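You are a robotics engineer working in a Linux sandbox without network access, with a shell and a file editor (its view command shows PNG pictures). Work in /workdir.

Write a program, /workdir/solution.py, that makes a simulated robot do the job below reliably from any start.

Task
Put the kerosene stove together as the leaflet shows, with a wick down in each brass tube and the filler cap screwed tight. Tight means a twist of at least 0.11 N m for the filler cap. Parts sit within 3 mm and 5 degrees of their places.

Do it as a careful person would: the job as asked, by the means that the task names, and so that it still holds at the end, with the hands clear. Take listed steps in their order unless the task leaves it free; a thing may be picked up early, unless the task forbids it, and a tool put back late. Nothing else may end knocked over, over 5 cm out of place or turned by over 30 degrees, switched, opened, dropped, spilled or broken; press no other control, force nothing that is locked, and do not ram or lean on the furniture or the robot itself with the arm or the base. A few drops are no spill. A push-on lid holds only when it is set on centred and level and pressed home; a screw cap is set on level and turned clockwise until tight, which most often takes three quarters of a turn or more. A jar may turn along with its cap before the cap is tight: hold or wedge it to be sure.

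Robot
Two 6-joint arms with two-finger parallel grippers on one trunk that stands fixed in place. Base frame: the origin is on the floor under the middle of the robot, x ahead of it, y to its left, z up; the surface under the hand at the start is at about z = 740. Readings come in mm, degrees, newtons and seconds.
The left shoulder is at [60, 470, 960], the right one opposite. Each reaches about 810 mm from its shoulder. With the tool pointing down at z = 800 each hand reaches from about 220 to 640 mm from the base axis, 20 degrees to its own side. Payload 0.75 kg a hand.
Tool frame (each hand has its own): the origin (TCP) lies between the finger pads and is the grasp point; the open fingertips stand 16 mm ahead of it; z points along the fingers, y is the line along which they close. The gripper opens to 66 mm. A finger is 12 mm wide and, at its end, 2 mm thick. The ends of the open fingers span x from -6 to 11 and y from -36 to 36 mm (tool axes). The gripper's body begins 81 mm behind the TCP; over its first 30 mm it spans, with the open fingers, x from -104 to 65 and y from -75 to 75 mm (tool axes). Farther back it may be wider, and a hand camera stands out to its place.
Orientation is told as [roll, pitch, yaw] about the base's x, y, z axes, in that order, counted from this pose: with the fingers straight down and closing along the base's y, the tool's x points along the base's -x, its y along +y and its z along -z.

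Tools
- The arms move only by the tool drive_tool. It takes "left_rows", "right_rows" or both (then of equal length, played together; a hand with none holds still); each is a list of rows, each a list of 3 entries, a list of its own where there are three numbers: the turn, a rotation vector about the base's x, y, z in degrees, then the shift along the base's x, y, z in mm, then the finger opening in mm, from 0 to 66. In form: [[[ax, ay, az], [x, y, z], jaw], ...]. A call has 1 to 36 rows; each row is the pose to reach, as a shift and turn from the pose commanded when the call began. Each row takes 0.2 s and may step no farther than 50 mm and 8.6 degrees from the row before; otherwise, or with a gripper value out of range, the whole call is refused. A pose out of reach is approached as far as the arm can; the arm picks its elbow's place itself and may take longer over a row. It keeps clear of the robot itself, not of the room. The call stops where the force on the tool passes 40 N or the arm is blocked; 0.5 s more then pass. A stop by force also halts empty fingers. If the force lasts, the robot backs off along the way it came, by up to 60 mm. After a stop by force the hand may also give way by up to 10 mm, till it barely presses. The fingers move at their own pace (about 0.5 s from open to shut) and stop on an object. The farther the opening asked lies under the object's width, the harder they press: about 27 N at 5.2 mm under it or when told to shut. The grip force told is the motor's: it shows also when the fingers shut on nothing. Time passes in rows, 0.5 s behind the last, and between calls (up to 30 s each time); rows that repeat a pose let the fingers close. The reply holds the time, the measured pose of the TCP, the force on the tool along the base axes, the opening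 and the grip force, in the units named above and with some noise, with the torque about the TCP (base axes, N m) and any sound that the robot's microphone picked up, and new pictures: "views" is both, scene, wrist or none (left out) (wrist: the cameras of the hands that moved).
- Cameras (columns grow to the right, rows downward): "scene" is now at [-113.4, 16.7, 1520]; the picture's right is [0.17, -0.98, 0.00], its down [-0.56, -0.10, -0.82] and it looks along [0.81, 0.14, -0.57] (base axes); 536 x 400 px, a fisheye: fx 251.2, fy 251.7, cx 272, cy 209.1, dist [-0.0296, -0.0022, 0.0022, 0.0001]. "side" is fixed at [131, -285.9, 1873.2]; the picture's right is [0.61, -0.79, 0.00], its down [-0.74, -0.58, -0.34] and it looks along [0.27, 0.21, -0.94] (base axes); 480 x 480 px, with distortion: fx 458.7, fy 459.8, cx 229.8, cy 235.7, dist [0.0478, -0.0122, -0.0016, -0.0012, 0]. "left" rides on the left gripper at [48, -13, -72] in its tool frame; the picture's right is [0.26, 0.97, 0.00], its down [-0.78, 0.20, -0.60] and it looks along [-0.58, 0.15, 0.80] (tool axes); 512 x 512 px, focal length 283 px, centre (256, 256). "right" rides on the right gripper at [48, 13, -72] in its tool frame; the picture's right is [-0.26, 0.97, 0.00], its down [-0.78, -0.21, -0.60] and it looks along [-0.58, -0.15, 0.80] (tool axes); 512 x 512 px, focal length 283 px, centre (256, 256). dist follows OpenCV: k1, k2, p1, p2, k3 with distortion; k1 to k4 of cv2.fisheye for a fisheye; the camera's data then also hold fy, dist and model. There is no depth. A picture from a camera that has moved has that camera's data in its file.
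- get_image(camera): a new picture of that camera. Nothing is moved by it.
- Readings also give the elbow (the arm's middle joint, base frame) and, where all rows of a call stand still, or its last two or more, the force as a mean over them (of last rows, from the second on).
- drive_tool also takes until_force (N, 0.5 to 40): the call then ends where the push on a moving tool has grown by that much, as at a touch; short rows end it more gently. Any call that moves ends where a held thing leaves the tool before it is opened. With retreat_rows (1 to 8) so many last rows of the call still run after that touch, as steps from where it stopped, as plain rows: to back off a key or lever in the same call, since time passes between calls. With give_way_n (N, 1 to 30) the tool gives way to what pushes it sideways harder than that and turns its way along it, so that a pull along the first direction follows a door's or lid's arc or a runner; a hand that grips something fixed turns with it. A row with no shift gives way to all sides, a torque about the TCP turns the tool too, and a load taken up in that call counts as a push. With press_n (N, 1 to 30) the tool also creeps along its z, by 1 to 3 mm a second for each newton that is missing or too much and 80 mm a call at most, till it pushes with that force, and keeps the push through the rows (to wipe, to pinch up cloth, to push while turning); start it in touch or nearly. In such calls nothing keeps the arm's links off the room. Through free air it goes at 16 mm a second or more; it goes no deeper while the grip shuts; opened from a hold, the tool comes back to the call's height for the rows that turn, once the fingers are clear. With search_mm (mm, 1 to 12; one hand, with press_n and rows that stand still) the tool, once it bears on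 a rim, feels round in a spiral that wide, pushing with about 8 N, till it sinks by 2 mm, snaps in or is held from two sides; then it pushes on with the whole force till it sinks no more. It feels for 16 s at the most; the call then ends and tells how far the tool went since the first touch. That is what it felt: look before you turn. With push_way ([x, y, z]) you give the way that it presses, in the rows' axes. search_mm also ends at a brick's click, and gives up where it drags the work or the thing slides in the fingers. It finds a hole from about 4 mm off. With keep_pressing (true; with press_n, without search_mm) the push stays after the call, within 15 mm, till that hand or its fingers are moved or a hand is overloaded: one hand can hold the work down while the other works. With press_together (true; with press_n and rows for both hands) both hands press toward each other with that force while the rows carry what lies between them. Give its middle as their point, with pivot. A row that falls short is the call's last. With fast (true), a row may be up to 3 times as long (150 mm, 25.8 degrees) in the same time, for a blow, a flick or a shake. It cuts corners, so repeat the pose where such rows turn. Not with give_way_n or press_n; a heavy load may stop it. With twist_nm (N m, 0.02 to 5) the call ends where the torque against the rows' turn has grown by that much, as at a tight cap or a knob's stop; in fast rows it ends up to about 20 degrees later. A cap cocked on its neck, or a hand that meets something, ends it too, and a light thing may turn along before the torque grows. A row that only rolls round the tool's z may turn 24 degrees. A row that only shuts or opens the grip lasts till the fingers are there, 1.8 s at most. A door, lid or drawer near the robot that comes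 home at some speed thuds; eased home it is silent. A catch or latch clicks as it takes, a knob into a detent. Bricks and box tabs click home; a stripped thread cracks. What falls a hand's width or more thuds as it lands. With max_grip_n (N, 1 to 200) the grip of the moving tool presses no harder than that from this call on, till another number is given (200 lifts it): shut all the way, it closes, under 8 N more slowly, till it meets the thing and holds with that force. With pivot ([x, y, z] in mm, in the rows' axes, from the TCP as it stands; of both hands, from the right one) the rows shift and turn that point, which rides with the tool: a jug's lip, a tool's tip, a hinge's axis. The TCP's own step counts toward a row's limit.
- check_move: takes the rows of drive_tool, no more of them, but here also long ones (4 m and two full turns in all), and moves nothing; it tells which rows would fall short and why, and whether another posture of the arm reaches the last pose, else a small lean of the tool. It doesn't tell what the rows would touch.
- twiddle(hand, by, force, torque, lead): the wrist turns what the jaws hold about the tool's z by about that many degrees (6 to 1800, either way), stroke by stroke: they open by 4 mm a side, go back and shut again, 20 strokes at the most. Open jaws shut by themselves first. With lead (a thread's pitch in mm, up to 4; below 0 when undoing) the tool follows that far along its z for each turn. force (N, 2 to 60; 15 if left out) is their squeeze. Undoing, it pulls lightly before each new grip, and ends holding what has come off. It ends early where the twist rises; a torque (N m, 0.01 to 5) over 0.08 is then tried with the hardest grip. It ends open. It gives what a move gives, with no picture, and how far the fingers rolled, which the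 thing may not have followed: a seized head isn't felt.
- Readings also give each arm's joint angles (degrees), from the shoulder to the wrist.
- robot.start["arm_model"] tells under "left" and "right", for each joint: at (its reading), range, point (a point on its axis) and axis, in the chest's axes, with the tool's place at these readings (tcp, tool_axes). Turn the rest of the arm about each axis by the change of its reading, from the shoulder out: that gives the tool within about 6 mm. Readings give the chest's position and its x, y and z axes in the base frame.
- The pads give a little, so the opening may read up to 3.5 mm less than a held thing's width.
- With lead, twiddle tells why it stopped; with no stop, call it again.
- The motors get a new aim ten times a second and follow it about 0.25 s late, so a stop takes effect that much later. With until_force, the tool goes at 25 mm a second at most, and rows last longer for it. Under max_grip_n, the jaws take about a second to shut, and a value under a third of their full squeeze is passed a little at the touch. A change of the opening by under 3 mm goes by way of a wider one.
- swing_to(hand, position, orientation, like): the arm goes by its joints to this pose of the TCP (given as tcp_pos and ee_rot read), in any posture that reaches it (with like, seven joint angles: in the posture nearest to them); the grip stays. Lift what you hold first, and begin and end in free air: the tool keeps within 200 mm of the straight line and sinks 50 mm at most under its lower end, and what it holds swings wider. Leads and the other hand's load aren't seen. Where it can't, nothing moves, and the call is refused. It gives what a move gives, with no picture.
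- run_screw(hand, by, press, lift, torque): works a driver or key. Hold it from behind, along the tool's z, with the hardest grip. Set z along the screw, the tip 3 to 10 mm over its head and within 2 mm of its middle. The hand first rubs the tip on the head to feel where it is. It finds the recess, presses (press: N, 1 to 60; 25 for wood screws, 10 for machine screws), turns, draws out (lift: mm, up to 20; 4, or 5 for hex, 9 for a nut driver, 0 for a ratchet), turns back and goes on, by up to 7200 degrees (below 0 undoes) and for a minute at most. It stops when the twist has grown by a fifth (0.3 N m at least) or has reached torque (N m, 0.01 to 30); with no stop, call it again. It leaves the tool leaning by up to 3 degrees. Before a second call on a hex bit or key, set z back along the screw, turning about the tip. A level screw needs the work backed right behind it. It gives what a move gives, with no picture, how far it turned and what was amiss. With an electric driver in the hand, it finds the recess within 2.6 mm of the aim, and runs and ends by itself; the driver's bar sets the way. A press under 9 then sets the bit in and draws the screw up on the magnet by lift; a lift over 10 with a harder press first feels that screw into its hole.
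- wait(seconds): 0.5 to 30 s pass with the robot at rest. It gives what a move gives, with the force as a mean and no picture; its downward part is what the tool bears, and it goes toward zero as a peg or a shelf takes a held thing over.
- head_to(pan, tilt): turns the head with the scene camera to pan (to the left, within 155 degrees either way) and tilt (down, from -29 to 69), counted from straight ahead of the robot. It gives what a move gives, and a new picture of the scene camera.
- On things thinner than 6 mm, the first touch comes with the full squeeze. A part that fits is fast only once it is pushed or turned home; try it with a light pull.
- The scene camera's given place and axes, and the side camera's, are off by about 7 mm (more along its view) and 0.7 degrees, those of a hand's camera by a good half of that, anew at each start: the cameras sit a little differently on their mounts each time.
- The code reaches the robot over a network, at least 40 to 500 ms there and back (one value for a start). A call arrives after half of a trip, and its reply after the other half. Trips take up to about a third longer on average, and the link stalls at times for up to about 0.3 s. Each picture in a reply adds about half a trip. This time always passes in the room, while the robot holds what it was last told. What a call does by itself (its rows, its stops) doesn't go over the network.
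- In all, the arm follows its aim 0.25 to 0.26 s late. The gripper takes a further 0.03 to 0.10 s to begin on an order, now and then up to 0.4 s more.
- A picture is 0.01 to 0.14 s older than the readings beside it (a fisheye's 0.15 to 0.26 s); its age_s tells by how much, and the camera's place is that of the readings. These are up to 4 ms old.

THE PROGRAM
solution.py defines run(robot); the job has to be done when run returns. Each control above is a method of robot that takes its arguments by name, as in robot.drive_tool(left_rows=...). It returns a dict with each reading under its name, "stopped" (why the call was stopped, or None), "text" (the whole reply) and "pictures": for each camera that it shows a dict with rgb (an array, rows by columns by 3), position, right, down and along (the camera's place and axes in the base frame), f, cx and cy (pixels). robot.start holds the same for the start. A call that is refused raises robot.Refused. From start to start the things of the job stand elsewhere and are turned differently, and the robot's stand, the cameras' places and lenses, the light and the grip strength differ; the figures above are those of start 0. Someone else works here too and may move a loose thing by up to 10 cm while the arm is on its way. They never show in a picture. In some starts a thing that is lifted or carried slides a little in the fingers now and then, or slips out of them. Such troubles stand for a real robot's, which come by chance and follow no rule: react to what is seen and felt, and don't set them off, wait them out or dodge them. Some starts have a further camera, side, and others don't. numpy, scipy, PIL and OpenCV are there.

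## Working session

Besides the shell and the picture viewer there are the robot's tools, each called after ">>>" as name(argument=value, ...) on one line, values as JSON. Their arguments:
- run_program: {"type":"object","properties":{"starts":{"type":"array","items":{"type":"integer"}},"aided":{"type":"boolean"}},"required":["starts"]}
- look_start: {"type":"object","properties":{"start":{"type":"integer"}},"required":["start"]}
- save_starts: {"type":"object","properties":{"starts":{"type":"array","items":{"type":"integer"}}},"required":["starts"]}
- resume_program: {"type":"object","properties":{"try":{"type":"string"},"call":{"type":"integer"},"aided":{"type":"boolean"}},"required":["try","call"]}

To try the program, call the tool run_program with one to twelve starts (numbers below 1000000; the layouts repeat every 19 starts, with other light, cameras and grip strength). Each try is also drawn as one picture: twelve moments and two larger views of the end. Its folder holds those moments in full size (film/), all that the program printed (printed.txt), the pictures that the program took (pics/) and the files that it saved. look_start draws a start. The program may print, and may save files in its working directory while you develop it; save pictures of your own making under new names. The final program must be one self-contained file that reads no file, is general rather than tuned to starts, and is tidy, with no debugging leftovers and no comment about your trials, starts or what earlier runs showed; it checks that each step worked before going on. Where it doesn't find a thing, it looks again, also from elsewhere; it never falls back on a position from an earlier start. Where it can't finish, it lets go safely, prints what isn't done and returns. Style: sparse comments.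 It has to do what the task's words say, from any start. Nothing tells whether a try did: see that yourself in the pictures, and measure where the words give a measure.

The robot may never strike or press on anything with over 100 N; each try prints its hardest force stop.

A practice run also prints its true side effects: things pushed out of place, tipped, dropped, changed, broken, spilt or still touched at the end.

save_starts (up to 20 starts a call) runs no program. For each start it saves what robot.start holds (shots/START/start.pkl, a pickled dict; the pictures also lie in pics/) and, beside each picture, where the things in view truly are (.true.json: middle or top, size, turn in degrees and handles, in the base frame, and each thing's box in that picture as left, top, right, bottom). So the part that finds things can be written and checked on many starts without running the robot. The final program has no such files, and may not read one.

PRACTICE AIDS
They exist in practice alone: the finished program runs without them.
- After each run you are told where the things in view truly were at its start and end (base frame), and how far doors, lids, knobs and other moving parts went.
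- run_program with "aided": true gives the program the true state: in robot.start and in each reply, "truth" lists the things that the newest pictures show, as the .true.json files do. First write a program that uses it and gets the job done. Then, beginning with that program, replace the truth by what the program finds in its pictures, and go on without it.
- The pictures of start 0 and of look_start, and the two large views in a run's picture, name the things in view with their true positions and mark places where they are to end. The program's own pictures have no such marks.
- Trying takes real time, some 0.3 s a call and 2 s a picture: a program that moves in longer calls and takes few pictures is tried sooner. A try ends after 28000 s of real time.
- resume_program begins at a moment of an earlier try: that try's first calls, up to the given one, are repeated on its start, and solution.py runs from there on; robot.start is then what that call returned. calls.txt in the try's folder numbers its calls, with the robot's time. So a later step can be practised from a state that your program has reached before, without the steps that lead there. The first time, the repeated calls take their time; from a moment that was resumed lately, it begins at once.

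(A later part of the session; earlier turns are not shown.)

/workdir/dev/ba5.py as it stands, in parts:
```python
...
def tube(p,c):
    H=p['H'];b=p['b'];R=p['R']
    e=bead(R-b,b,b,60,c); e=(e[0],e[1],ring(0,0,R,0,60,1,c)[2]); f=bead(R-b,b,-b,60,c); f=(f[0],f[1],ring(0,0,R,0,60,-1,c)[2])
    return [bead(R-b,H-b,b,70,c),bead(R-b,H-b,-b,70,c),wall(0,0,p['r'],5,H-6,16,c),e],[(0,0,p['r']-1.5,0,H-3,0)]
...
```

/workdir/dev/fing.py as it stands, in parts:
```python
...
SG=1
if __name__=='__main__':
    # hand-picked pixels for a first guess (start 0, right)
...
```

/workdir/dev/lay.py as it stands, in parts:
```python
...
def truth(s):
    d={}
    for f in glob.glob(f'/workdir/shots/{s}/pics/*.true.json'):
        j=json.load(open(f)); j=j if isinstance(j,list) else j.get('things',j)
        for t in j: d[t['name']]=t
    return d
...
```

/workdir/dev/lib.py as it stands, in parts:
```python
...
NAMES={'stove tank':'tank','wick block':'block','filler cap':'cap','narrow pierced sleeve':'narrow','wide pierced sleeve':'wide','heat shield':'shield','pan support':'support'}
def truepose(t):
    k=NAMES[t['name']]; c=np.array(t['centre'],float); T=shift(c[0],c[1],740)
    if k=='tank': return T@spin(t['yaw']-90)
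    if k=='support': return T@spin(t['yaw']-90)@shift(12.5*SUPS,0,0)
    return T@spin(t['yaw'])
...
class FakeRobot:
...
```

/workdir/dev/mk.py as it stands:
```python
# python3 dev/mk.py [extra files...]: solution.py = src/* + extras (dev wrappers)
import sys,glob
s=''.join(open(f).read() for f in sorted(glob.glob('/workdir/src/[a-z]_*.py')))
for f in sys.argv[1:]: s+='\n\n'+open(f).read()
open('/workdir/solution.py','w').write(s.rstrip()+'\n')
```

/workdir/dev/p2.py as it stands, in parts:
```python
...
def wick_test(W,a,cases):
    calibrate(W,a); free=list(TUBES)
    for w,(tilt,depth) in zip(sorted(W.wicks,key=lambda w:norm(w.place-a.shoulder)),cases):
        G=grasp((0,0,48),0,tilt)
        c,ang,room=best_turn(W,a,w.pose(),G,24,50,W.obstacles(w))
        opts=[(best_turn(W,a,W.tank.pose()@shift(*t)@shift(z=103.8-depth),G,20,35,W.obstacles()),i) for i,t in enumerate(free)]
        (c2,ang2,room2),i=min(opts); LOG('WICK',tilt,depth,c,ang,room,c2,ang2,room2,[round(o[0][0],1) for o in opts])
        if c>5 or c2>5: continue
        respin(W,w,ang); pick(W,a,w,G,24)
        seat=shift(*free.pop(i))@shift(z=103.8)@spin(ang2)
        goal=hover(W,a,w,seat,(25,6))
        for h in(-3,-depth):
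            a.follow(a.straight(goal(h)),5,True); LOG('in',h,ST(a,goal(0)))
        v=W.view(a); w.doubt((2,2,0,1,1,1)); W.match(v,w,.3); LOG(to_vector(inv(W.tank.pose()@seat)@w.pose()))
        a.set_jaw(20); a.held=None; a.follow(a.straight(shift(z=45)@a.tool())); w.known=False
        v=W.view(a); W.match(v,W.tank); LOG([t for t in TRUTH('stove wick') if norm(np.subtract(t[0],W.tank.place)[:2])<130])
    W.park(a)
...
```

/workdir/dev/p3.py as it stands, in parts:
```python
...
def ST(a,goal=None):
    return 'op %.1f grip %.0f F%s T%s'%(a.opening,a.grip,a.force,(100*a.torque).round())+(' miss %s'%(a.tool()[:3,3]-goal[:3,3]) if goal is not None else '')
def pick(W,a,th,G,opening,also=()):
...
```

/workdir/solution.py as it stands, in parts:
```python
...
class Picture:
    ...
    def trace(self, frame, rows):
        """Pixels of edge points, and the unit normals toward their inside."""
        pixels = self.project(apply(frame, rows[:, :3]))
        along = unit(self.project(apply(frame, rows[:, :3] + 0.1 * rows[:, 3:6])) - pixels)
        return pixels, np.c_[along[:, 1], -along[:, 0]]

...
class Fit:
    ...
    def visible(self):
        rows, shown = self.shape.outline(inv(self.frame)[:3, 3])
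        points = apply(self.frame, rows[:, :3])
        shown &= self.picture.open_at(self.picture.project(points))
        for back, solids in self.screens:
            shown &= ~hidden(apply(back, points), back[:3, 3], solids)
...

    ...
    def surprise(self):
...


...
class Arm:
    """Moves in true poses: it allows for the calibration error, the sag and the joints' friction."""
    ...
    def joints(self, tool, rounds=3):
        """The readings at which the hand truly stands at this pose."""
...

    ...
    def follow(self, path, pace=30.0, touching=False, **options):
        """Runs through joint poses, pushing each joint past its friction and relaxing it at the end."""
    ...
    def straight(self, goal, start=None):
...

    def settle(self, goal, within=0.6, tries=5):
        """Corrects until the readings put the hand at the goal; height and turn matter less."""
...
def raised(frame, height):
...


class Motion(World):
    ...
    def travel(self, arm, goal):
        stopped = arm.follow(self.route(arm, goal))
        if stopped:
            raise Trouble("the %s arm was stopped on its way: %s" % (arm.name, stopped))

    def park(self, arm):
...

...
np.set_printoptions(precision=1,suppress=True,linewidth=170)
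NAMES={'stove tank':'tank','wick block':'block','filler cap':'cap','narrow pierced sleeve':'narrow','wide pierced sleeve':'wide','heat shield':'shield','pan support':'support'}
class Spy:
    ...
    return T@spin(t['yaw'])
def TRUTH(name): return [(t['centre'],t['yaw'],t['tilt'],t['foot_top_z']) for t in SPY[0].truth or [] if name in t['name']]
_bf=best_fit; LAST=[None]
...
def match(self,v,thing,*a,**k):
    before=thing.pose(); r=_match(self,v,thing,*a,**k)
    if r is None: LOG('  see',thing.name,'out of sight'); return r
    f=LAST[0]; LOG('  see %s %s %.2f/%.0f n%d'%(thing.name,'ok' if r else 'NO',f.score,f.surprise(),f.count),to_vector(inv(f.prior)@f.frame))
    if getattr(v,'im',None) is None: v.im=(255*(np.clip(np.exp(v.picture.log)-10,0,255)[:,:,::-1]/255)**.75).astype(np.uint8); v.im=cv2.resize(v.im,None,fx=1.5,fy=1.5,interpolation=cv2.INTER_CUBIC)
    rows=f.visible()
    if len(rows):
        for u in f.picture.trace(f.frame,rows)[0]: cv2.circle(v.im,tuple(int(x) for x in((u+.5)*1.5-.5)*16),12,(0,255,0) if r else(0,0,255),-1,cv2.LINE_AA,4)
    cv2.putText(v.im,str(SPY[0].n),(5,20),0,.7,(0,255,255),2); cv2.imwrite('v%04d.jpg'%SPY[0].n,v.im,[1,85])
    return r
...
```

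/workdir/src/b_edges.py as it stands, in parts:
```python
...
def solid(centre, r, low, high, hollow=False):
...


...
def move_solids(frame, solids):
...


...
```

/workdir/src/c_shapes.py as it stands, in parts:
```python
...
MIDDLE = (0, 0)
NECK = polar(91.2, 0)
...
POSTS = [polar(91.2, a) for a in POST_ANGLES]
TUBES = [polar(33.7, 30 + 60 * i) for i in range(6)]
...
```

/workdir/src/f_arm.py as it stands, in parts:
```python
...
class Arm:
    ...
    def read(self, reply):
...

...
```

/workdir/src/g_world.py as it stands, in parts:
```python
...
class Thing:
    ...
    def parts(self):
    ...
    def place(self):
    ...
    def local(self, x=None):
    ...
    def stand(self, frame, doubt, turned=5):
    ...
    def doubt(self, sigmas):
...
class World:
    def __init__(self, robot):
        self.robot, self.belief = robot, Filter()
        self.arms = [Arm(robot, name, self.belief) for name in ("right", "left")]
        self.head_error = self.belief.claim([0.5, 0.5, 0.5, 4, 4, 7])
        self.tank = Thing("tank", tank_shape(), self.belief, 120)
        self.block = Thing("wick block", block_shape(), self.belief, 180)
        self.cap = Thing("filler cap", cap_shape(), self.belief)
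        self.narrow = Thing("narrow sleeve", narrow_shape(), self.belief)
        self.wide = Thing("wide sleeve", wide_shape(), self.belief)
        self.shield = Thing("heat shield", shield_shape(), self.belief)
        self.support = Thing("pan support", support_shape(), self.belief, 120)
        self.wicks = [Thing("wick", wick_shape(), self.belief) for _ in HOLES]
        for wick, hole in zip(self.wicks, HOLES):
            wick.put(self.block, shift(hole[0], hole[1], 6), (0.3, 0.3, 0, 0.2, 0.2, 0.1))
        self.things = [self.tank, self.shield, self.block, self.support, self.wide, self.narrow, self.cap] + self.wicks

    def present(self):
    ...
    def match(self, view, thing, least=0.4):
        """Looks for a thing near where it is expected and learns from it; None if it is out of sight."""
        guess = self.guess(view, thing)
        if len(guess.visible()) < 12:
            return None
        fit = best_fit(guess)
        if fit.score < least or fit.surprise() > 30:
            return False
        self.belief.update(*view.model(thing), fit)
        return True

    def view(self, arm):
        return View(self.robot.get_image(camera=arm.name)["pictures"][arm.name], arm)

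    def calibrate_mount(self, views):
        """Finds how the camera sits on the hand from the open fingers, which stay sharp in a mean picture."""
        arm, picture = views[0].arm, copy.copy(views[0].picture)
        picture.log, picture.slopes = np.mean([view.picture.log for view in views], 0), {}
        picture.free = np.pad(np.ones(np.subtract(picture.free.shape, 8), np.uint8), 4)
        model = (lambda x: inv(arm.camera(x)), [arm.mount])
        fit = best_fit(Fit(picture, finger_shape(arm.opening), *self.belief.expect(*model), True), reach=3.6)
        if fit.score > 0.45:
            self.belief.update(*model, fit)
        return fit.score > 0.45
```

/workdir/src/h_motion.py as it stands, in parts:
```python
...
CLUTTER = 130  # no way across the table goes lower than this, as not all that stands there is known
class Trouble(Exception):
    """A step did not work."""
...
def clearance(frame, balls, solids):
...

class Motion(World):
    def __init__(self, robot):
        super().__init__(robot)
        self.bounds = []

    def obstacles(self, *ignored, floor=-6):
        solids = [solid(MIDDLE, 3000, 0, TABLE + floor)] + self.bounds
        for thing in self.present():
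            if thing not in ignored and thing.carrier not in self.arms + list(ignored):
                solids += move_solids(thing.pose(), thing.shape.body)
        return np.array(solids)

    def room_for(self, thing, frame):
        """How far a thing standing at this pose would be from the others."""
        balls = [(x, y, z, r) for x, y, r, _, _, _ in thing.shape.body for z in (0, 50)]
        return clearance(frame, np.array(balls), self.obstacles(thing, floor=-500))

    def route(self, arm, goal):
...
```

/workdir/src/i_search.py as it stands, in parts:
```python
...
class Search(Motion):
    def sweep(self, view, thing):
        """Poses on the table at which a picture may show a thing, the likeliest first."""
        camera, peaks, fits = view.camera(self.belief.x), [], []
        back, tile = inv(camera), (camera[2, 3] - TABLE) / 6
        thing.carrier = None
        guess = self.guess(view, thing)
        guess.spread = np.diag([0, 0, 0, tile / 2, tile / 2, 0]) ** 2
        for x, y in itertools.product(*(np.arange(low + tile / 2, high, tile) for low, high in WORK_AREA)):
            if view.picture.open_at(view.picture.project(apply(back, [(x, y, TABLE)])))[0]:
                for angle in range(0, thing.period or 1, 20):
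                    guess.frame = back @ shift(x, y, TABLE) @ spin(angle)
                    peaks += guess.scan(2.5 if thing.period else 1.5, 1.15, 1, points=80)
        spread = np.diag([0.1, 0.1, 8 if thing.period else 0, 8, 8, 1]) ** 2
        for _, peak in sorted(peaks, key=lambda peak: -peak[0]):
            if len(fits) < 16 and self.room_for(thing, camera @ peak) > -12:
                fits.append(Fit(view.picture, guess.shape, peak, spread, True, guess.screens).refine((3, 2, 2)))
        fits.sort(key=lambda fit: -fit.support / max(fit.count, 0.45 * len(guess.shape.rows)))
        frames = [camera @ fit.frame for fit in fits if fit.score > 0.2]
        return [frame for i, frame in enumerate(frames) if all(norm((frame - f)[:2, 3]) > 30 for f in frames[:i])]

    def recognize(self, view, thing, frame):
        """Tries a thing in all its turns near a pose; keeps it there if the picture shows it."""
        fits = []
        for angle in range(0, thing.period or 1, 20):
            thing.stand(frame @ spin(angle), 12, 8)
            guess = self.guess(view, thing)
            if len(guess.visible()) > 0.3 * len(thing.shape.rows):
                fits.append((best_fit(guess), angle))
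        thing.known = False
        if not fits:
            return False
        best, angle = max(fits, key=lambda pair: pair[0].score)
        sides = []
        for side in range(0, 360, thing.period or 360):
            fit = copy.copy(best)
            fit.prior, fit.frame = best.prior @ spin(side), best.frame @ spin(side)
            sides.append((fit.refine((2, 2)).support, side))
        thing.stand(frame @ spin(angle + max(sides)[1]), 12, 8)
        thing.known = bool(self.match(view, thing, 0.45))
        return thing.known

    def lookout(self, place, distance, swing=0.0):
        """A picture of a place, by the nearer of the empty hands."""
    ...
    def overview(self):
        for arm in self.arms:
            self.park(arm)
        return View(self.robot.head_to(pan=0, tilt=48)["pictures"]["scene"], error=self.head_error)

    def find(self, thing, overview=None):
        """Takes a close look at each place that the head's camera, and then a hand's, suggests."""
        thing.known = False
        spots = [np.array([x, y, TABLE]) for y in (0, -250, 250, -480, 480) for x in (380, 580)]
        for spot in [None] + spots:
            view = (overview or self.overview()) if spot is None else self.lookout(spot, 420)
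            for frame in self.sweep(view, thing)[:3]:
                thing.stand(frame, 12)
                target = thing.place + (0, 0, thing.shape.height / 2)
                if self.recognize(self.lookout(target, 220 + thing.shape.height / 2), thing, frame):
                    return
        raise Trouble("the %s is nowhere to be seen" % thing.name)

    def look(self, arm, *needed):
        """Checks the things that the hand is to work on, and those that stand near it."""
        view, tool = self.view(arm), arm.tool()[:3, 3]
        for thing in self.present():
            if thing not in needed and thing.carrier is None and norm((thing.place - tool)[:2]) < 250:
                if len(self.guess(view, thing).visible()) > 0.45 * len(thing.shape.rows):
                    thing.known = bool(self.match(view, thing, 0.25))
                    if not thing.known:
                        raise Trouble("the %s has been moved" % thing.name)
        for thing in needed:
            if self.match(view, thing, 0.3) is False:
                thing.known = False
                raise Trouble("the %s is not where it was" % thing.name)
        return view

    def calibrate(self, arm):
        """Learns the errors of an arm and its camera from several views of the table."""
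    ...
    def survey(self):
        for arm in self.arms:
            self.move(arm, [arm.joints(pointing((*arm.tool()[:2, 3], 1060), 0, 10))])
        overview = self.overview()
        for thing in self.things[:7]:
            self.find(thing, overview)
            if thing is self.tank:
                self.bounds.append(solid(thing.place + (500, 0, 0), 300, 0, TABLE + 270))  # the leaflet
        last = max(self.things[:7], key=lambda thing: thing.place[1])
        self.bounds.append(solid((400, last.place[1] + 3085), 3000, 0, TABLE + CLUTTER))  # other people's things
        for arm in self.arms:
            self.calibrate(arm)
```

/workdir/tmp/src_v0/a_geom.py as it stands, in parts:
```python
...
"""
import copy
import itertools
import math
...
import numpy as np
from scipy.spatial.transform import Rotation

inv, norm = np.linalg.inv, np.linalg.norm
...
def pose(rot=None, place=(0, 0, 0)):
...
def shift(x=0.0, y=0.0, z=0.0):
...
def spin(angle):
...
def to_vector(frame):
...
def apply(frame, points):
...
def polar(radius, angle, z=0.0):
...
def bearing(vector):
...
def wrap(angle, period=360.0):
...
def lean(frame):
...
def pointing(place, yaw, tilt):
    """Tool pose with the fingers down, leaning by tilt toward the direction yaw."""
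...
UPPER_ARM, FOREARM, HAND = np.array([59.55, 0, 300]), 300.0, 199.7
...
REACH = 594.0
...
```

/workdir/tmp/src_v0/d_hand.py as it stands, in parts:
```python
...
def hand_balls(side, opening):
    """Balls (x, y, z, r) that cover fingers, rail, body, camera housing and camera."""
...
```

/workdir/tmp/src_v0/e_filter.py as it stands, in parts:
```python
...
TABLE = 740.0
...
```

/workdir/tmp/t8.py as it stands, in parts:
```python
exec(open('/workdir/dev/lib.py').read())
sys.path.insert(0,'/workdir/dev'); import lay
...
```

```bash
cd /workdir; python3 - <<'E'
p='src/h_motion.py'; s=open(p).read()
s=s.replace('''        self.bounds = []

    def obstacles(self, *ignored, floor=-6):
        solids = [solid(MIDDLE, 3000, 0, TABLE + floor)] + self.bounds
        for thing in self.present():
            if thing not in ignored and thing.carrier not in self.arms + list(ignored):
                solids += move_solids(thing.pose(), thing.shape.body)
        return np.array(solids)

    def room_for(self, thing, frame):
        """How far a thing standing at this pose would be from the others."""
        balls = [(x, y, z, r) for x, y, r, _, _, _ in thing.shape.body for z in (0, 50)]
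        return clearance(frame, np.array(balls), self.obstacles(thing, floor=-500))
''','''        self.bounds = {}

    def bodies(self, *ignored):
        return [body for thing in self.present() if thing not in ignored and thing.carrier not in (*self.arms, *ignored)
                for body in move_solids(thing.pose(), thing.shape.body)]

    def obstacles(self, *ignored, floor=-6):
        return np.array([solid(MIDDLE, 3000, 0, TABLE + floor), *self.bounds.values(), *self.bodies(*ignored)])
''').replace('''class Motion(World):''','''def room_for(thing, frame, solids):
    """How far a thing standing at this pose would be from the solids."""
    balls = np.array([(x, y, 20, r) for x, y, r, _, _, _ in thing.shape.body])
    return clearance(frame, balls, solids) if len(solids) else math.inf


class Motion(World):''')
open(p,'w').write(s)
p='src/i_search.py'; s=open(p).read()
s=s.replace("        spread = np.diag([0.1, 0.1, 8 if thing.period else 0, 8, 8, 1]) ** 2\n","        spread, others = np.diag([0.1, 0.1, 8 if thing.period else 0, 8, 8, 1]) ** 2, self.bodies(thing)\n")
s=s.replace("self.room_for(thing, camera @ peak) > -12","room_for(thing, camera @ peak, others) > -12")
s=s.replace(", 12, 8)",", 14, 8)").replace("thing.stand(frame, 12)","thing.stand(frame, 14)")
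s=s.replace('''thing, frame):
                    return
''','''thing, frame):
                    return self.fence()
''').replace('''    def look(self, arm, *needed):''','''    def fence(self):
        """Keeps the hands off the leaflet behind the tank and off whatever stands beyond the stove's parts."""
        if self.tank.known:
            self.bounds.setdefault("leaflet", solid(self.tank.place + (500, 0, 0), 300, 0, TABLE + 270))
        if all(thing.known for thing in self.things[:7]):
            self.edge = max(self.edge, *(thing.place[1] + 85 for thing in self.things[:7]))
            self.bounds["beyond"] = solid((400, self.edge + 3000), 3000, 0, TABLE + CLUTTER)

    def look(self, arm, *needed):''').replace('''            if thing is self.tank:
                self.bounds.append(solid(thing.place + (500, 0, 0), 300, 0, TABLE + 270))  # the leaflet
        last = max(self.things[:7], key=lambda thing: thing.place[1])
        self.bounds.append(solid((400, last.place[1] + 3085), 3000, 0, TABLE + CLUTTER))  # other people's things
''','')
open(p,'w').write(s)
p='src/h_motion.py'; s=open(p).read()
s=s.replace("        self.bounds = {}\n","        self.bounds, self.edge = {}, 0.0\n")
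open(p,'w').write(s)
p='src/a_geom.py'; s=open(p).read()
s=s.replace("import copy\n","import collections\nimport copy\n").replace("from scipy.spatial","from scipy.optimize import linear_sum_assignment\nfrom scipy.spatial")
open(p,'w').write(s)
E
cat > src/j_plan.py <<'E'
# ---------------------------------------------------------------- which hand, and how

PAD = np.array([3.5, 0, 7.0])
EASY, POSSIBLE = 0.9, 1.15

# grips: tool poses in the part's frame. jaws: the openings to go round it, while holding it, to let it go.
# seats: where on the tank it is let go. entry, rise: heights over the seat at which it leaves its guide, and all else.
Handling = collections.namedtuple("Handling", "grips jaws seats entry rise")
Choice = collections.namedtuple("Choice", "cost arm grip angle")
NO_CHOICE = Choice(math.inf, None, None, 0)


def cheapest(choices):
    return min(choices, key=lambda choice: choice.cost, default=NO_CHOICE)


def grasp(point, tilt):
    return pointing(point, 0, tilt) @ shift(*-PAD)


def wall_grips(radius, height):
    return [grasp((0, side * radius, height), tilt) @ shift(x=-tilt / 20)
            for tilt in (0, 15, 25, 35, 45) for side in (1, -1)]


def fin_grips():
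    return [spin(fin - 90 * side) @ grasp((0, side * 60, 9.2 + tilt / 12), tilt) @ shift(x=-tilt / 12)
            for tilt in (0, 12, 25) for side in (1, -1) for fin in (30, 90)]


def towed(frame, post, step):
    """Where the tank slides to when one post is drawn a short way."""
    lever = frame[:3, :3] @ post
    swing = np.cross(lever, step) / (107 ** 2 + lever @ lever)
    return shift(*step - np.cross(swing, lever)) @ frame @ spin(math.degrees(swing[2]))


class Planner(Search):
    def __init__(self, robot):
        super().__init__(robot)
        burner = [shift(z=92)]
        wick = Handling([grasp((0, 0, 48), tilt) for tilt in (0, 15, 25, 35, 45)], (24, 8.3, 20),
                        [shift(*tube[:2], 92) for tube in TUBES], 12, 38)
        self.handling = {
            self.cap: Handling([grasp((0, 0, 11), tilt) for tilt in (0, 10, 20, 30)], (48, 28.5, 40),
                               [shift(*NECK[:2], 65)], 7, 45),
            self.narrow: Handling([grasp((0, 0, 69), tilt) for tilt in (0, 15, 25, 35)], (66, 54.6, 64),
                                  burner, 11, 48),
            self.wide: Handling(wall_grips(47, 69), (18, 2.4, 10), burner, 11, 85),
            self.shield: Handling(wall_grips(61.8, 85), (18, 2.4, 10), burner, 11, 88),
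            self.support: Handling(fin_grips(), (52, 35.6, 46), [shift(z=190)], 12, 35),
            **{thing: wick for thing in self.wicks}}

    @staticmethod
    def effort(arm, tool, balls, rise, solids, limit=EASY):
        """How hard it is for a hand to come straight down to a pose; infinite where it should not try."""
        if norm(apply(tool, (0, 0, -HAND)) - arm.shoulder) > REACH + 25:
            return math.inf
        strain = max(arm.strain(tool), arm.strain(shift(z=rise) @ tool))
        if strain > limit:
            return math.inf
        squeeze = max(0, 12 - min(clearance(shift(z=h) @ tool, balls, solids) for h in (0, rise / 3, rise))) / 10
        twist = abs(wrap(bearing(-tool[:3, 0]) - bearing(tool[:3, 3] - arm.shoulder)))
        tilt = 180 - lean(tool)
        return strain ** 2 + squeeze ** 2 + twist / 1000 + tilt / 120 if squeeze < limit else math.inf

    def best_turn(self, arm, thing, frame, grip, opening, rise, solids, limit=EASY):
        balls = hand_balls(arm.side, opening)
        return cheapest(Choice(self.effort(arm, frame @ spin(angle) @ grip, balls, rise, solids, limit),
                               arm, grip, angle) for angle in range(0, 360, thing.period or 10))

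    def ways_to_take(self, thing, frame):
        """The best turn for each hand and grip, for a thing standing at this pose."""
        way, solids = self.handling[thing], self.obstacles(thing)
        return [self.best_turn(arm, thing, frame, grip, way.jaws[0], 45, solids)
                for arm in self.arms for grip in way.grips]

    def ways_to_seat(self, thing, seat):
        way, solids = self.handling[thing], self.obstacles(thing)
        return [self.best_turn(arm, thing, self.tank.pose() @ seat, grip, way.jaws[2], way.rise, solids)
                for arm in self.arms for grip in way.grips]

    @staticmethod
    def both(takes, puts):
        """The best of the ways to take a thing that also serve to put it down."""
        return cheapest(take._replace(cost=take.cost + put.cost) for take, put in zip(takes, puts))

    def pair(self, things, seats):
        """The next thing and its seat, with the ways to take and to seat it; the hardest seat goes first."""
        takes = [self.ways_to_take(thing, thing.pose()) for thing in things]
        puts = [self.ways_to_seat(things[0], seat) for seat in seats]
        costs = np.array([[min(self.both(take, put).cost, 9 + min(cheapest(take).cost, 9) + min(cheapest(put).cost, 9))
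                           for put in puts] for take in takes])
        i, k = min(zip(*linear_sum_assignment(costs)),
                   key=lambda at: costs[at] if costs[at] >= 9 else -cheapest(puts[at[1]]).cost)
        return things[i], seats[k], takes[i], puts[k]

    def stopover(self, thing, takes, puts):
        """A free spot on the table where a thing can change hands or grip, and the way to take it there."""
        others = [*self.bounds.values(), *self.bodies(thing)]
        spots = [shift(x, y, TABLE) for x in range(300, 520, 25) for y in range(-250, 260, 25)]
        rooms = [room_for(thing, spot, others) for spot in spots]
        ranks = [max(norm(spot[:3, 3] - arm.shoulder) for arm in self.arms) - 3 * min(room, 60)
                 for spot, room in zip(spots, rooms)]
        best, tried = (NO_CHOICE, None), []
        for i in np.argsort(ranks):
            if rooms[i] > 12 and len(tried) < 8 and all(norm(spots[i] - spot) > 45 for spot in tried):
                tried.append(spots[i])
                there = self.ways_to_take(thing, spots[i])
                first = self.both(takes, there)
                first = first._replace(cost=first.cost + self.both(there, puts).cost + 5 / min(rooms[i], 50))
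                best = min(best, (first, spots[i]), key=lambda option: option[0].cost)
        if best[0].arm is None or math.isinf(best[0].cost):
            raise Trouble("the %s is out of reach" % thing.name)
        return best

    def strokes(self):
        """How to turn the cap: a choice whose angle begins a stroke, and the stroke's length."""
        best, solids = (NO_CHOICE, 0), self.obstacles(self.cap)
        frame = self.tank.pose() @ shift(*NECK[:2], 61)
        for arm, grip in itertools.product(self.arms, self.handling[self.cap].grips):
            balls = hand_balls(arm.side, 40)
            costs = [self.effort(arm, frame @ spin(angle) @ grip, balls, 20, solids) for angle in range(0, 360, 10)]
            for first, steps in itertools.product(range(36), (4, 5, 6)):
                cost = max(costs[first - k] for k in range(steps + 1)) - 0.2 * steps
                if cost < best[0].cost:
                    best = Choice(cost, arm, grip, 10 * first), 10 * steps
        return best

    def haul(self, seat):
        """How to draw the tank by a post so that a seat comes nearer to an arm: a choice, and the shift."""
        tank, others, options = self.tank.pose(), [*self.bounds.values(), *self.bodies(self.tank)], []
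        least = min(room_for(self.tank, tank, others) - 1, 15)

        def remoteness(frame):
            return min(norm((frame @ seat)[:2, 3] - arm.shoulder[:2]) for arm in self.arms)

        for k, heading in itertools.product(range(3), range(0, 360, 15)):
            frame = tank
            for length in range(10, 130, 10):
                frame = towed(frame, POSTS[k], polar(10, heading))
                if room_for(self.tank, frame, others) < least or frame[0, 3] < 360:
                    break
                options.append((max(remoteness(frame), remoteness(tank) - 70) + 0.15 * length, k, heading, length))
        solids = self.obstacles()
        for value, k, heading, length in sorted(options):
            if value > remoteness(tank) - 5:
                break
            post, move, choices = tank @ shift(*POSTS[k]), polar(length, heading), []
            beside = solids[np.hypot(*(solids[:, :2] - post[:2, 3]).T) > 1]
            for arm, tilt, angle in itertools.product(self.arms, (0, 15), range(0, 360, 15)):
                grip, balls = grasp((0, 0, 178), tilt), hand_balls(arm.side, 40)
                tool = post @ spin(angle) @ grip
                cost = self.effort(arm, tool, balls, 40, beside) + self.effort(arm, shift(*move) @ tool, balls, 40, others)
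                choices.append(Choice(cost, arm, shift(*POSTS[k]) @ spin(angle) @ grip, 0))
            if cheapest(choices).cost < math.inf:
                return cheapest(choices), move
        raise Trouble("the tank is out of reach")


E
cat > dev/simplan.py <<'E'
exec(open('/workdir/dev/lib.py').read())
sys.path.insert(0,'/workdir/dev'); import lay
def setup(n,seed=None):
    W=Planner(FakeRobot(n)); tr={NAMES[k]:truepose(t) for k,t in lay.truth(n).items() if k in NAMES}
    for k,T in tr.items(): getattr(W,k).stand(T,1)
    W.fence()
    if seed is not None:
        rng=np.random.default_rng(seed); T=W.tank.pose()
        for _ in range(200):
            F=shift(*polar(rng.uniform(50,100),rng.uniform(0,360)))@T@spin(rng.uniform(-20,20))
            if room_for(W.tank,F,W.bodies(W.tank))>8 and F[0,3]<T[0,3]+70: W.tank.stand(F,1); break
    return W
def tow(W,seat):
    c,mv=W.haul(seat); F=W.tank.pose(); post=POSTS[int(np.argmin([norm(p[:2]-c.grip[:2,3]) for p in POSTS]))]
    for _ in range(10): F=towed(F,post,mv/10)
    W.tank.stand(F,1); return 'TOW%.0f '%norm(mv)
def D(c): return '%s%.0f'%(c.arm.name[0],180-lean(c.grip))
def sim(W):
    o=''
    try:
      for group in([W.cap],W.wicks,[W.narrow],[W.wide],[W.shield],[W.support]):
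        things=list(group); seats=list(W.handling[things[0]].seats); o+='| %s '%things[0].name.split()[0 if group[0] in(W.narrow,W.wide) else -1][:3]
        for _ in range(20):
            if not things: break
            th,seat,takes,puts=W.pair(things,seats); c=W.both(takes,puts)
            if c.cost<9:
                o+=D(c)+' '; th.put(W.tank,shift(z=-20*(th in W.wicks))@seat,[0]*6); things.remove(th); seats=[s for s in seats if s is not seat]
            elif math.isinf(cheapest(puts).cost): o+=tow(W,seat)
            else:
                c,spot=W.stopover(th,takes,puts); o+='S%s>'%D(c); th.stand(spot,1)
        if group[0] is W.cap:
            for _ in range(4):
                c,l=W.strokes()
                if c.cost<9: o+='(%s/%d) '%(D(c),l); break
                o+=tow(W,shift(*NECK))
    except Trouble as e: o+='FAIL %s'%e
    return o
if __name__=='__main__':
    for n in range(int(sys.argv[1]),19,2):
        for seed in ([None] if len(sys.argv)<3 else [n*100+int(k) for k in sys.argv[2:]]):
            t=time.time(); W=setup(n,seed); p=W.tank.place; print('%2d'%n,'(%.0f,%.0f)'%tuple(p[:2]),sim(W),round(time.time()-t),flush=True)
E
(python3 dev/simplan.py 0 > tmp/o0.txt 2>&1 &  python3 dev/simplan.py 1 > tmp/o1.txt 2>&1; wait); cat tmp/o0.txt tmp/o1.txt | sort -n
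```

```text
 0 (490,-139) | cap r10 (r20/60) | wic r35 r35 r25 r25 r35 r15 | nar r15 | wid Sl0>r0 | shi r45 | sup r0  51
 1 (487,-101) | cap l30 (l30/40) | wic l45 r35 r35 l45 r25 r25 | nar r15 | wid Sl0>r0 | shi Sl0>r0 | sup r0  61
 2 (498,-13) | cap l20 (l30/60) | wic l45 l25 l45 l35 l35 l25 | nar r35 | wid l35 | shi l35 | sup r25  31
 3 (545,-99) | cap Sl0>r0 (r20/60) | wic r35 r35 r25 r25 r15 r15 | nar r25 | wid Sl0>r25 | shi Sl0>r25 | sup r25  66
 4 (524,-48) | cap Sr0>l30 TOW70 (l20/50) | wic l35 l35 l25 l25 l25 l25 | nar r25 | wid l35 | shi l35 | sup r25  39
 5 (463,-77) | cap r20 (r30/60) | wic r45 r35 r45 l45 l45 l35 | nar r15 | wid l45 | shi l45 | sup r0  31
 6 (516,-168) | cap Sl0>r0 (r20/60) | wic r15 r15 r35 r25 r25 r25 | nar r15 | wid Sl0>r0 | shi Sl0>r0 | sup r0  61
 7 (542,-93) | cap r0 (r20/60) | wic Sl0>r15 Sl0>r15 Sl0>r15 Sl0>r25 Sl0>r25 Sl0>r35 | nar r25 | wid Sl15>r25 | shi Sl25>r25 | sup r25  103
 8 (481,-24) | cap r0 (r30/60) | wic l35 l25 r35 l25 l45 l35 | nar r25 | wid l35 | shi l35 | sup r25  29
 9 (501,-93) | cap l30 (l30/40) | wic r35 l45 l45 r35 r45 r35 | nar r15 | wid Sl0>r15 | shi Sl0>r15 | sup r0  52
10 (525,-80) | cap l30 (r30/60) | wic r35 r35 r25 l45 r35 r45 | nar r25 | wid Sl0>r25 | shi Sl25>r25 | sup r25  48
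11 (497,29) | cap l10 (l30/50) | wic l25 l15 l35 l35 l25 l15 | nar l25 | wid l25 | shi l25 | sup Sr0>l25  24
12 (507,17) | cap l10 (l20/50) | wic l35 l35 l25 l35 l25 l25 | nar l35 | wid l35 | shi l35 | sup Sr0>l25  22
13 (567,-18) | cap r20 (r30/50) | wic l45 l45 Sl0>r45 Sl0>r45 Sl0>r45 Sl0>r45 | nar r35 | wid l45 | shi l45 | sup TOW70 r25  53
14 (451,-37) | cap r10 (r30/60) | wic l35 l25 r35 l35 l35 l25 | nar r15 | wid l35 | shi l35 | sup r12  27
15 (418,-77) | cap r0 (r20/60) | wic r25 l25 r25 l35 l25 r35 | nar r0 | wid l35 | shi l35 | sup r0  38
16 (478,-130) | cap Sl10>r10 TOW50 (r0/40) | wic r25 r15 r0 r15 r15 r25 | nar r0 | wid Sl0>r0 | shi Sl25>r0 | sup r0  62
17 (497,-62) | cap TOW80 r10 TOW70 (r10/40) | wic l45 r35 l45 r25 r35 r45 | nar r0 | wid l45 | shi l45 | sup r0  42
18 (576,-24) | cap r20 (r30/40) | wic l45 l45 Sl0>r45 Sl0>r45 Sl0>r45 Sl0>r45 | nar r35 | wid Sl0>r45 | shi Sl25>r45 | sup TOW80 r25  88
```

```bash
cd /workdir; python3 - <<'E'
p='src/j_plan.py'; s=open(p).read()
s=s.replace("for first, steps in itertools.product(range(36), (4, 5, 6)):\n                cost = max(costs[first - k] for k in range(steps + 1)) - 0.2 * steps",
"for first, steps in itertools.product(range(36), range(2, 7)):\n                cost = max(costs[first - k] for k in range(steps + 1)) + 7 / steps + (steps < 4)")
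s=s.replace('''    def haul(self, seat):
        """How to draw the tank by a post so that a seat comes nearer to an arm: a choice, and the shift."""''','''    def haul(self, seat, arms):
        """How to draw the tank by a post so that a seat comes nearer to one of these arms: a choice, and the shift."""''')
s=s.replace("arm.shoulder[:2]) for arm in self.arms)","arm.shoulder[:2]) for arm in arms)")
s=s.replace('''                return cheapest(choices), move
        raise Trouble("the tank is out of reach")
''','''                return cheapest(choices), POSTS[k], move
        return None
''').replace("a choice, and the shift.\"\"\"\n        tank","a choice, post and shift.\"\"\"\n        tank")
s=s.replace('''def cheapest(choices):
    return min(choices, key=lambda choice: choice.cost, default=NO_CHOICE)''','''def cheapest(choices):
    return min([NO_CHOICE, *choices], key=lambda choice: choice.cost)''')
s=s.replace("if best[0].arm is None or math.isinf(best[0].cost):","if not best[0].arm:").replace("if cheapest(choices).cost < math.inf:","if cheapest(choices).arm:")
s=s.replace("(48, 28.5, 40)","(44, 28.5, 40)")
s=s.replace('''    def stopover(self, thing, takes, puts):
        """A free spot on the table where a thing can change hands or grip, and the way to take it there."""
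''','''    def stopover(self, thing, arrival, puts):
        """A free spot on the table where a thing can change hands or grip, and the way to bring it there."""
''').replace("first = self.both(takes, there)","first = arrival(spots[i], there)")
open(p,'w').write(s)

p='src/g_world.py'; s=open(p).read()
s=s.replace('''    def view(self, arm):''','''    def rematch(self, view, thing, slides, least=0.35):
        """Like match, but takes one of the wider doubts where that explains the picture clearly better."""
        guess = self.guess(view, thing)
        if len(guess.visible()) < 12:
            return None
        scores = []
        for sigmas in slides:
            wider = copy.copy(guess)
            wider.spread = guess.spread + np.diag(np.square(sigmas) * (1, 1, thing.period > 0, 1, 1, 1))
            scores.append(best_fit(wider).score - 0.07 * len(scores))
        thing.doubt(slides[np.argmax(scores)])
        return self.match(view, thing, least)

    def view(self, arm):''')
open(p,'w').write(s)
E
cat > src/k_steps.py <<'E'
# ---------------------------------------------------------------- the steps

OVER_TANK = TABLE + 235
SLIDES = np.outer((0.15, 1, 3), (3, 3, 2, 1.5, 1.5, 2.5))
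CAP_LOOSE, CAP_HOME, CAP_PITCH = 65.0, 59.0, 2.0
WICK_HOME = 72.0


class Steps(Planner):
    def __init__(self, robot):
        super().__init__(robot)
        self.seated, self.turned = {}, 0.0

    def reach_down(self, arm, goal, opening, *guides):
        """Brings the open fingers down to goal(), correcting by what the camera shows on the way."""
        arm.jaw = opening
        self.travel(arm, raised(shift(z=60) @ goal(), OVER_TANK))
        self.look(arm, *guides)
        self.travel(arm, shift(z=28) @ goal())
        self.look(arm, *guides)
        arm.settle(shift(z=20) @ goal(), 0.8)
        self.move(arm, arm.straight(goal()), 10)
        self.look(arm, *guides)
        arm.settle(goal(), 0.8, 3)

    def holds(self, arm, thing):
        return arm.opening > 0.8 and abs(arm.opening - self.handling[thing].jaws[1]) < 4

    def check_hold(self, arm, view):
        if not self.holds(arm, arm.held):
            raise Trouble("the %s has slipped" % arm.held.name)
        if self.rematch(view, arm.held, SLIDES) is False:
            raise Trouble("the %s does not sit in the fingers as it should" % arm.held.name)

    def take(self, thing, choice):
        arm, grip = choice.arm, spin(choice.angle) @ choice.grip
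        self.reach_down(arm, lambda: thing.pose() @ grip, self.handling[thing].jaws[0], thing.carrier or thing)
        arm.set_jaw(0)
        if not self.holds(arm, thing):
            raise Trouble("the fingers missed the %s" % thing.name)
        thing.put(arm, inv(arm.tool()) @ thing.pose(), (2, 2, 2 * (thing.period > 0), 1.2, 1.2, 1.2))
        arm.held = thing
        self.move(arm, arm.straight(shift(z=45) @ arm.tool()), 15)
        self.check_hold(arm, self.view(arm))

    def lower(self, arm, target, entry, rise, *guides):
        """Sets the held thing down at target(), looking at it and at its goal on the way."""
        thing = arm.held

        def goal(height):
            return shift(z=height) @ target() @ inv(thing.local())

        self.travel(arm, goal(max(rise + 25, (OVER_TANK - 15 - target()[2, 3]) * len(guides))))
        self.check_hold(arm, self.look(arm, *guides))
        for height in (rise, entry + 8):
            self.move(arm, arm.straight(goal(height)), 20)
            arm.settle(goal(height), 1.0, 3)
            self.check_hold(arm, self.look(arm, *guides))
        arm.settle(goal(entry + 7), 0.5)
        for height in (entry - 3, -2):
            self.move(arm, arm.straight(goal(height)), 5, True)
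        self.check_hold(arm, self.look(arm, *guides))
        miss = inv(target()) @ thing.pose()
        if miss[2, 3] > 4.5 or norm(miss[:2, 3]) > 3.5 or lean(miss) > 5:
            raise Trouble("the %s does not go down into its place" % thing.name)

    def let_go(self, arm, opening):
        arm.set_jaw(opening)
        arm.held = None
        self.move(arm, arm.straight(shift(z=40) @ arm.tool()), 15)

    def set_aside(self, arm, spot):
        thing = arm.held
        self.lower(arm, lambda: spot, 0, 20)
        thing.stand(thing.pose(), 2, 2)
        self.let_go(arm, self.handling[thing].jaws[2])

    def set_in(self, arm, seat, angle):
        thing, way = arm.held, self.handling[arm.held]
        self.lower(arm, lambda: self.tank.pose() @ seat @ spin(angle), way.entry, way.rise, self.tank)
        rest = shift(*seat[:2, 3], WICK_HOME) if thing in self.wicks else seat
        thing.put(self.tank, rest, (0.5, 0.5, 0.5 * (thing.period > 0), 0.5, 0.5, 1))
        self.let_go(arm, way.jaws[2])
        arm.jaw = 66 if thing not in self.wicks else 40
        self.travel(arm, shift(z=15) @ arm.tool() @ shift(z=-40))
        self.check_seat(self.look(arm, self.tank), thing, rest)
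        self.seated[thing] = seat

    def check_seat(self, view, thing, rest):
        if not self.rematch(view, thing, SLIDES):
            thing.known = False
            raise Trouble("the %s is not on the tank" % thing.name)
        miss = inv(rest) @ thing.local()
        if norm(miss[:3, 3]) > 3 or lean(miss) > 4:
            raise Trouble("the %s does not sit right" % thing.name)

    def tow(self, seat, arms):
        """Draws the tank nearer by one of its posts, if there is room for that."""
        plan = self.haul(seat, arms)
        if plan:
            (_, arm, grip, _), post, move = plan
            self.reach_down(arm, lambda: self.tank.pose() @ grip, 40, self.tank)
            arm.set_jaw(0)
            if abs(arm.opening - 14.5) > 4:
                raise Trouble("the fingers missed the post")
            frame, start = self.tank.pose(), arm.tool()
            self.tank.known = False
            self.move(arm, arm.straight(shift(*move) @ start), 5, True)
            for _ in range(10):
                frame = towed(frame, post, (arm.tool() - start)[:3, 3] * (0.1, 0.1, 0))
            self.let_go(arm, 40)
            self.tank.stand(frame, 8)
            if not self.recognize(self.lookout(frame[:3, 3] + (0, 0, 90), 300), self.tank, frame):
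                raise Trouble("the tank is not where it was drawn to")
        return bool(plan)

    def screw(self, choice, length):
        """Turns the cap stroke by stroke until it has stopped the hand several times over."""
        arm, stops = choice.arm, 0

        def tool(angle, press=0.0):
            return self.cap_frame() @ shift(z=-press) @ spin(choice.angle - angle) @ choice.grip

        self.reach_down(arm, lambda: tool(0), 40, self.tank)
        for stroke in itertools.count(1):
            arm.set_jaw(0)
            if not self.holds(arm, self.cap):
                raise Trouble("the fingers missed the filler cap")
            before = arm.tool()
            stopped = arm.follow([arm.joints(tool(angle, 1.5)) for angle in range(5, length + 1, 5)], 40, True,
                                 twist_nm=0.22 if stops == 1 else 0.15)
            angle = max(wrap(bearing(before[:3, 1]) - bearing(arm.tool()[:3, 1])), 0)
            stops = stops + 1 if stopped or stops == 1 else 0
            self.turned += angle
            self.cap.offset = inv(self.tank.pose()) @ self.cap_frame()
            arm.set_jaw(40)
            if stops == 3 or self.turned > 2500:
                break
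            self.move(arm, [arm.joints(tool(back)) for back in np.linspace(angle, 0, 5)[1:]], 40)
            if stroke % 3 == 0 or stopped:
                self.look(arm, self.tank)
            arm.settle(tool(0), 0.8, 2)
        self.let_go(arm, 40)
        self.check_seat(self.look(arm, self.tank), self.cap, shift(*NECK[:2], CAP_HOME))
        if stops < 3:
            raise Trouble("the filler cap does not get tight")

    def cap_frame(self):
        return self.tank.pose() @ shift(*NECK[:2], max(CAP_HOME, CAP_LOOSE - CAP_PITCH * self.turned / 360))


E
cat > src/l_job.py <<'E'
# ---------------------------------------------------------------- the job

class Job(Steps):
    def __init__(self, robot):
        super().__init__(robot)
        self.tight = False

    def advance(self, things):
        """One move toward having these things on the tank; true when they all are."""
        waiting = [thing for thing in things if thing not in self.seated]
        if not waiting:
            return True
        taken = [self.seated[thing] for thing in things if thing in self.seated]
        seats = [seat for seat in self.handling[waiting[0]].seats if not any(seat is other for other in taken)]
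        holder = next((arm for arm in self.arms if arm.held), None)
        if holder:
            self.unload(holder, seats)
            return False
        thing, seat, takes, puts = self.pair(waiting, seats)
        direct, taker = self.both(takes, puts), cheapest(takes).arm
        if direct.arm:
            self.take(thing, direct)
            self.unload(direct.arm, [seat])
        elif not taker:
            raise Trouble("the %s is out of reach" % thing.name)
        elif not cheapest(puts).arm:
            if not self.tow(seat, [taker]) and not self.tow(seat, self.arms):
                raise Trouble("the place of the %s is out of reach" % thing.name)
        elif len(waiting) < 3 or not self.tow(seat, [taker]):
            choice, spot = self.stopover(thing, lambda _, there: self.both(takes, there), puts)
            self.take(thing, choice)
            self.unload(choice.arm, [], spot)
        return False

    def unload(self, arm, seats, spot=None):
        """Puts the held thing into the best of the seats, or else on the table."""
        thing, way, solids = arm.held, self.handling[arm.held], self.obstacles()

        def turn_at(frame, rise):
            return self.best_turn(arm, thing, frame, inv(thing.local()), way.jaws[2], rise, solids, POSSIBLE)

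        choice, seat = min(((turn_at(self.tank.pose() @ seat, way.rise), seat) for seat in seats),
                           key=lambda option: option[0].cost, default=(NO_CHOICE, None))
        if choice.arm:
            return self.set_in(arm, seat, choice.angle)
        if spot is None or not turn_at(spot, 45).arm:
            _, spot = self.stopover(thing, lambda spot, _: turn_at(spot, 45), None)
        self.set_aside(arm, spot @ spin(turn_at(spot, 45).angle))

    def tighten(self):
        if self.advance([self.cap]) and not self.tight:
            choice, length = self.strokes()
            if length >= 40 or not self.tow(shift(*NECK), self.arms):
                if not choice.arm:
                    raise Trouble("the filler cap is out of reach")
                self.screw(choice, length)
                self.tight = True
        return self.tight

    def recover(self):
        """Lifts the hands straight up and finds again what has moved."""
        for arm in self.arms:
            if arm.held and not self.holds(arm, arm.held):
                arm.held.known, arm.held = False, None
            if not arm.held and arm.jaw == 0:
                arm.set_jaw(min(arm.opening + 12, 66))
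            if arm.tool()[2, 3] < OVER_TANK + 60:
                arm.follow(arm.straight(raised(arm.tool(), OVER_TANK + 80)), 15)
        for thing in self.things:
            if not thing.known:
                self.find(thing)

    def persist(self, step):
        """Repeats a step until it reports that it is done, and recovers from troubles on the way."""
        troubles, shaken = 0, False
        for _ in range(40):
            try:
                if shaken:
                    self.recover()
                shaken = False
                if step():
                    return
            except (Trouble, self.robot.Refused) as trouble:
                print("Trouble:", trouble)
                troubles, shaken = troubles + 1, True
                if troubles > 7:
                    break
        raise Trouble("no way to go on")

    def work(self):
        steps = [("find the parts", self.survey), ("screw the filler cap tight", self.tighten)]
        steps += [("put in the " + name, functools.partial(self.advance, things)) for name, things in (
            ("wicks", self.wicks), ("narrow sleeve", [self.narrow]), ("wide sleeve", [self.wide]),
            ("heat shield", [self.shield]), ("pan support", [self.support]))]
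        try:
            while steps:
                self.persist(steps[0][1])
                steps.pop(0)
        except Trouble:
            pass
        for arm in self.arms:
            self.park(arm)
        print("Not done: " + "; ".join(name for name, _ in steps) if steps else "The stove is put together.")


def run(robot):
    Job(robot).work()
E
python3 - <<'E'
p='/workdir/src/a_geom.py'; s=open(p).read()
s=s.replace("import copy\n","import copy\nimport functools\n"); open(p,'w').write(s)
p='/workdir/src/i_search.py'; s=open(p).read()
s=s.replace('''        for arm in self.arms:
            self.calibrate(arm)
''','''        for arm in self.arms:
            self.calibrate(arm)
        return True
''')
s=s.replace('''            self.find(thing, overview)
''','''            if not thing.known:
                self.find(thing, overview)
''')
open(p,'w').write(s)
p='/workdir/src/j_plan.py'; s=open(p).read()
s=s.replace('''                first = first._replace(cost=first.cost + self.both(there, puts).cost + 5 / min(rooms[i], 50))
''','''                onward = (self.both(there, puts) if puts else cheapest(there)).cost
                first = first._replace(cost=first.cost + onward + 5 / min(rooms[i], 50))
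''')
open(p,'w').write(s)
E
cat > dev/trace.py <<'E'
import time, traceback
np.set_printoptions(precision=1,suppress=True,linewidth=170)
NAMES={'stove tank':'tank','wick block':'block','filler cap':'cap','narrow pierced sleeve':'narrow','wide pierced sleeve':'wide','heat shield':'shield','pan support':'support'}
class Spy:
    def __init__(s,r): s.r=r; s.start=r.start; s.Refused=r.Refused; s.n=0; s.truth=r.start.get('truth'); s.last=r.start; s.seen={}
    def __getattr__(s,k):
        def f(**a):
            s.n+=1; o=getattr(s.r,k)(**a); s.last=o
            if o.get('truth') and o.get('pictures'):
                s.truth=o['truth']
                for t in s.truth:
                    if t['name']=='stove wick':
                        if t['tilt']>20: LOG('  TRUTH wick',t['centre'],t['yaw'],t['tilt'])
                    elif t['name'] in NAMES:
                        c=np.array(t['centre']); old=s.seen.get(t['name'],(c,t['yaw'])); s.seen[t['name']]=(c,t['yaw'])
                        held=any(a.held is getattr(JOB[0],NAMES[t['name']]) for a in JOB[0].arms)
                        if norm(c-old[0])>12 and not held: LOG('  TRUTH moved',t['name'],old[0],c,old[1],t['yaw'],t['tilt'])
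            if k!='get_image':
                if o.get('stopped'): LOG('  stopped:',o['stopped'][:150])
                for l in o['text'].split('\n'):
                    if any(w in l.lower() for w in('sound','reach','short','click','thud','crack','heard')): LOG('  text:',l[:200])
            return o
        return f
_log=open('log.txt','w'); SPY=[None]; JOB=[None]
def LOG(*a): print('[%d]'%SPY[0].n,*a,file=_log,flush=True)
def TRUTH(th):
    c=[t for t in SPY[0].truth or [] if t['name']=='stove wick' and th.name=='wick' or getattr(JOB[0],NAMES.get(t['name'],'x'),0) is th]
    if not c: return ''
    t=min(c,key=lambda t:norm(np.subtract(t['centre'],th.place)[:2])); return 'true %s y%s t%s z%s'%(t['centre'],t['yaw'],t['tilt'],t['foot_top_z'])
_bf=best_fit; LAST=[None]
def best_fit(g,reach=2.7): LAST[0]=_bf(g,reach); return LAST[0]
_match=World.match
def match(self,v,thing,*a,**k):
    r=_match(self,v,thing,*a,**k)
    if r is None: LOG('  see',thing.name,'out of sight'); return r
    f=LAST[0]; LOG('  see %s %s %.2f/%.0f n%d'%(thing.name,'ok' if r else 'NO',f.score,f.surprise(),f.count),to_vector(inv(f.prior)@f.frame))
    if getattr(v,'im',None) is None: v.n=SPY[0].n; v.im=(255*(np.clip(np.exp(v.picture.log)-10,0,255)[:,:,::-1]/255)**.75).astype(np.uint8); v.im=cv2.resize(v.im,None,fx=1.5,fy=1.5,interpolation=cv2.INTER_CUBIC)
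    rows=f.visible()
    if len(rows):
        for u in f.picture.trace(f.frame,rows)[0]: cv2.circle(v.im,tuple(int(x) for x in((u+.5)*1.5-.5)*16),12,(0,255,0) if r else(0,0,255),-1,cv2.LINE_AA,4)
    cv2.putText(v.im,str(v.n),(5,20),0,.7,(0,255,255),2); cv2.imwrite('v%04d.jpg'%v.n,v.im,[1,80])
    return r
World.match=match
def ST(a): return 'op %.1f grip %.0f F%s T%s'%(a.opening,a.grip,a.force,(100*a.torque).round())
def _d(x):
    if isinstance(x,(Thing,Arm)): return x.name
    if isinstance(x,Choice): return '<%.2f %s t%.0f a%d>'%(x.cost,x.arm.name,180-lean(x.grip),x.angle) if x.arm else '<none>'
    if isinstance(x,np.ndarray): return str(x[:3,3] if x.shape==(4,4) else x) if x.size<17 else '..'
    if isinstance(x,(list,tuple)): return '['+' '.join(_d(y) for y in x)+']' if len(x)<4 else '[..]'
    return '%.1f'%x if isinstance(x,float) else str(x) if isinstance(x,(int,bool,str,type(None))) else '.'
def _wrap(cls,name,after=None,before=True):
    g=getattr(cls,name)
    def f(self,*a,**k):
        if before: LOG(name.upper(),*[_d(x) for x in a])
        try: r=g(self,*a,**k)
        except Trouble as e:
            if not hasattr(e,'told'): e.told=1; LOG('TROUBLE in',name,e)
            raise
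        if after: LOG('  =',name,after(self,r,*a))
        return r
    setattr(cls,name,f)
for _n in('take','set_in','set_aside','tow','screw','recover','find','calibrate','survey'): _wrap(Job,_n)
_wrap(Job,'recognize',lambda W,r,v,th,f:'%s %s y%.0f %s'%(r,th.place,bearing(th.pose()[:3,0]),TRUTH(th)),False)
_wrap(Job,'calibrate_mount',lambda W,r,v:'%s %s'%(r,W.belief.x[v[0].arm.mount]),False)
_wrap(Job,'check_hold',lambda W,r,a,v:'%s pad %s tilt %.1f %s %s'%(ST(a),apply(inv(a.held.local()),PAD),180-lean(inv(a.held.local())),a.held.place,TRUTH(a.held)),False)
_wrap(Job,'check_seat',lambda W,r,v,th,rest:'%s %s'%(to_vector(inv(rest)@th.local()),TRUTH(th)),False)
_sj=Arm.set_jaw
def set_jaw(a,o,**k): _sj(a,o,**k); LOG('  jaw',o,ST(a))
Arm.set_jaw=set_jaw
def run(robot):
    robot=SPY[0]=Spy(robot); W=JOB[0]=Job(robot); t=time.process_time()
    try: W.work()
    except Exception: LOG(traceback.format_exc()); print(traceback.format_exc()[-600:])
    LOG('END cpu %.0f turned %.0f'%(time.process_time()-t,W.turned),robot.last.get('clock'))
E
python3 dev/mk.py dev/trace.py && python3 -m py_compile solution.py; python3 -m pyflakes solution.py 2>&1 | head
```

```text
python3.13: No module named pyflakes
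```

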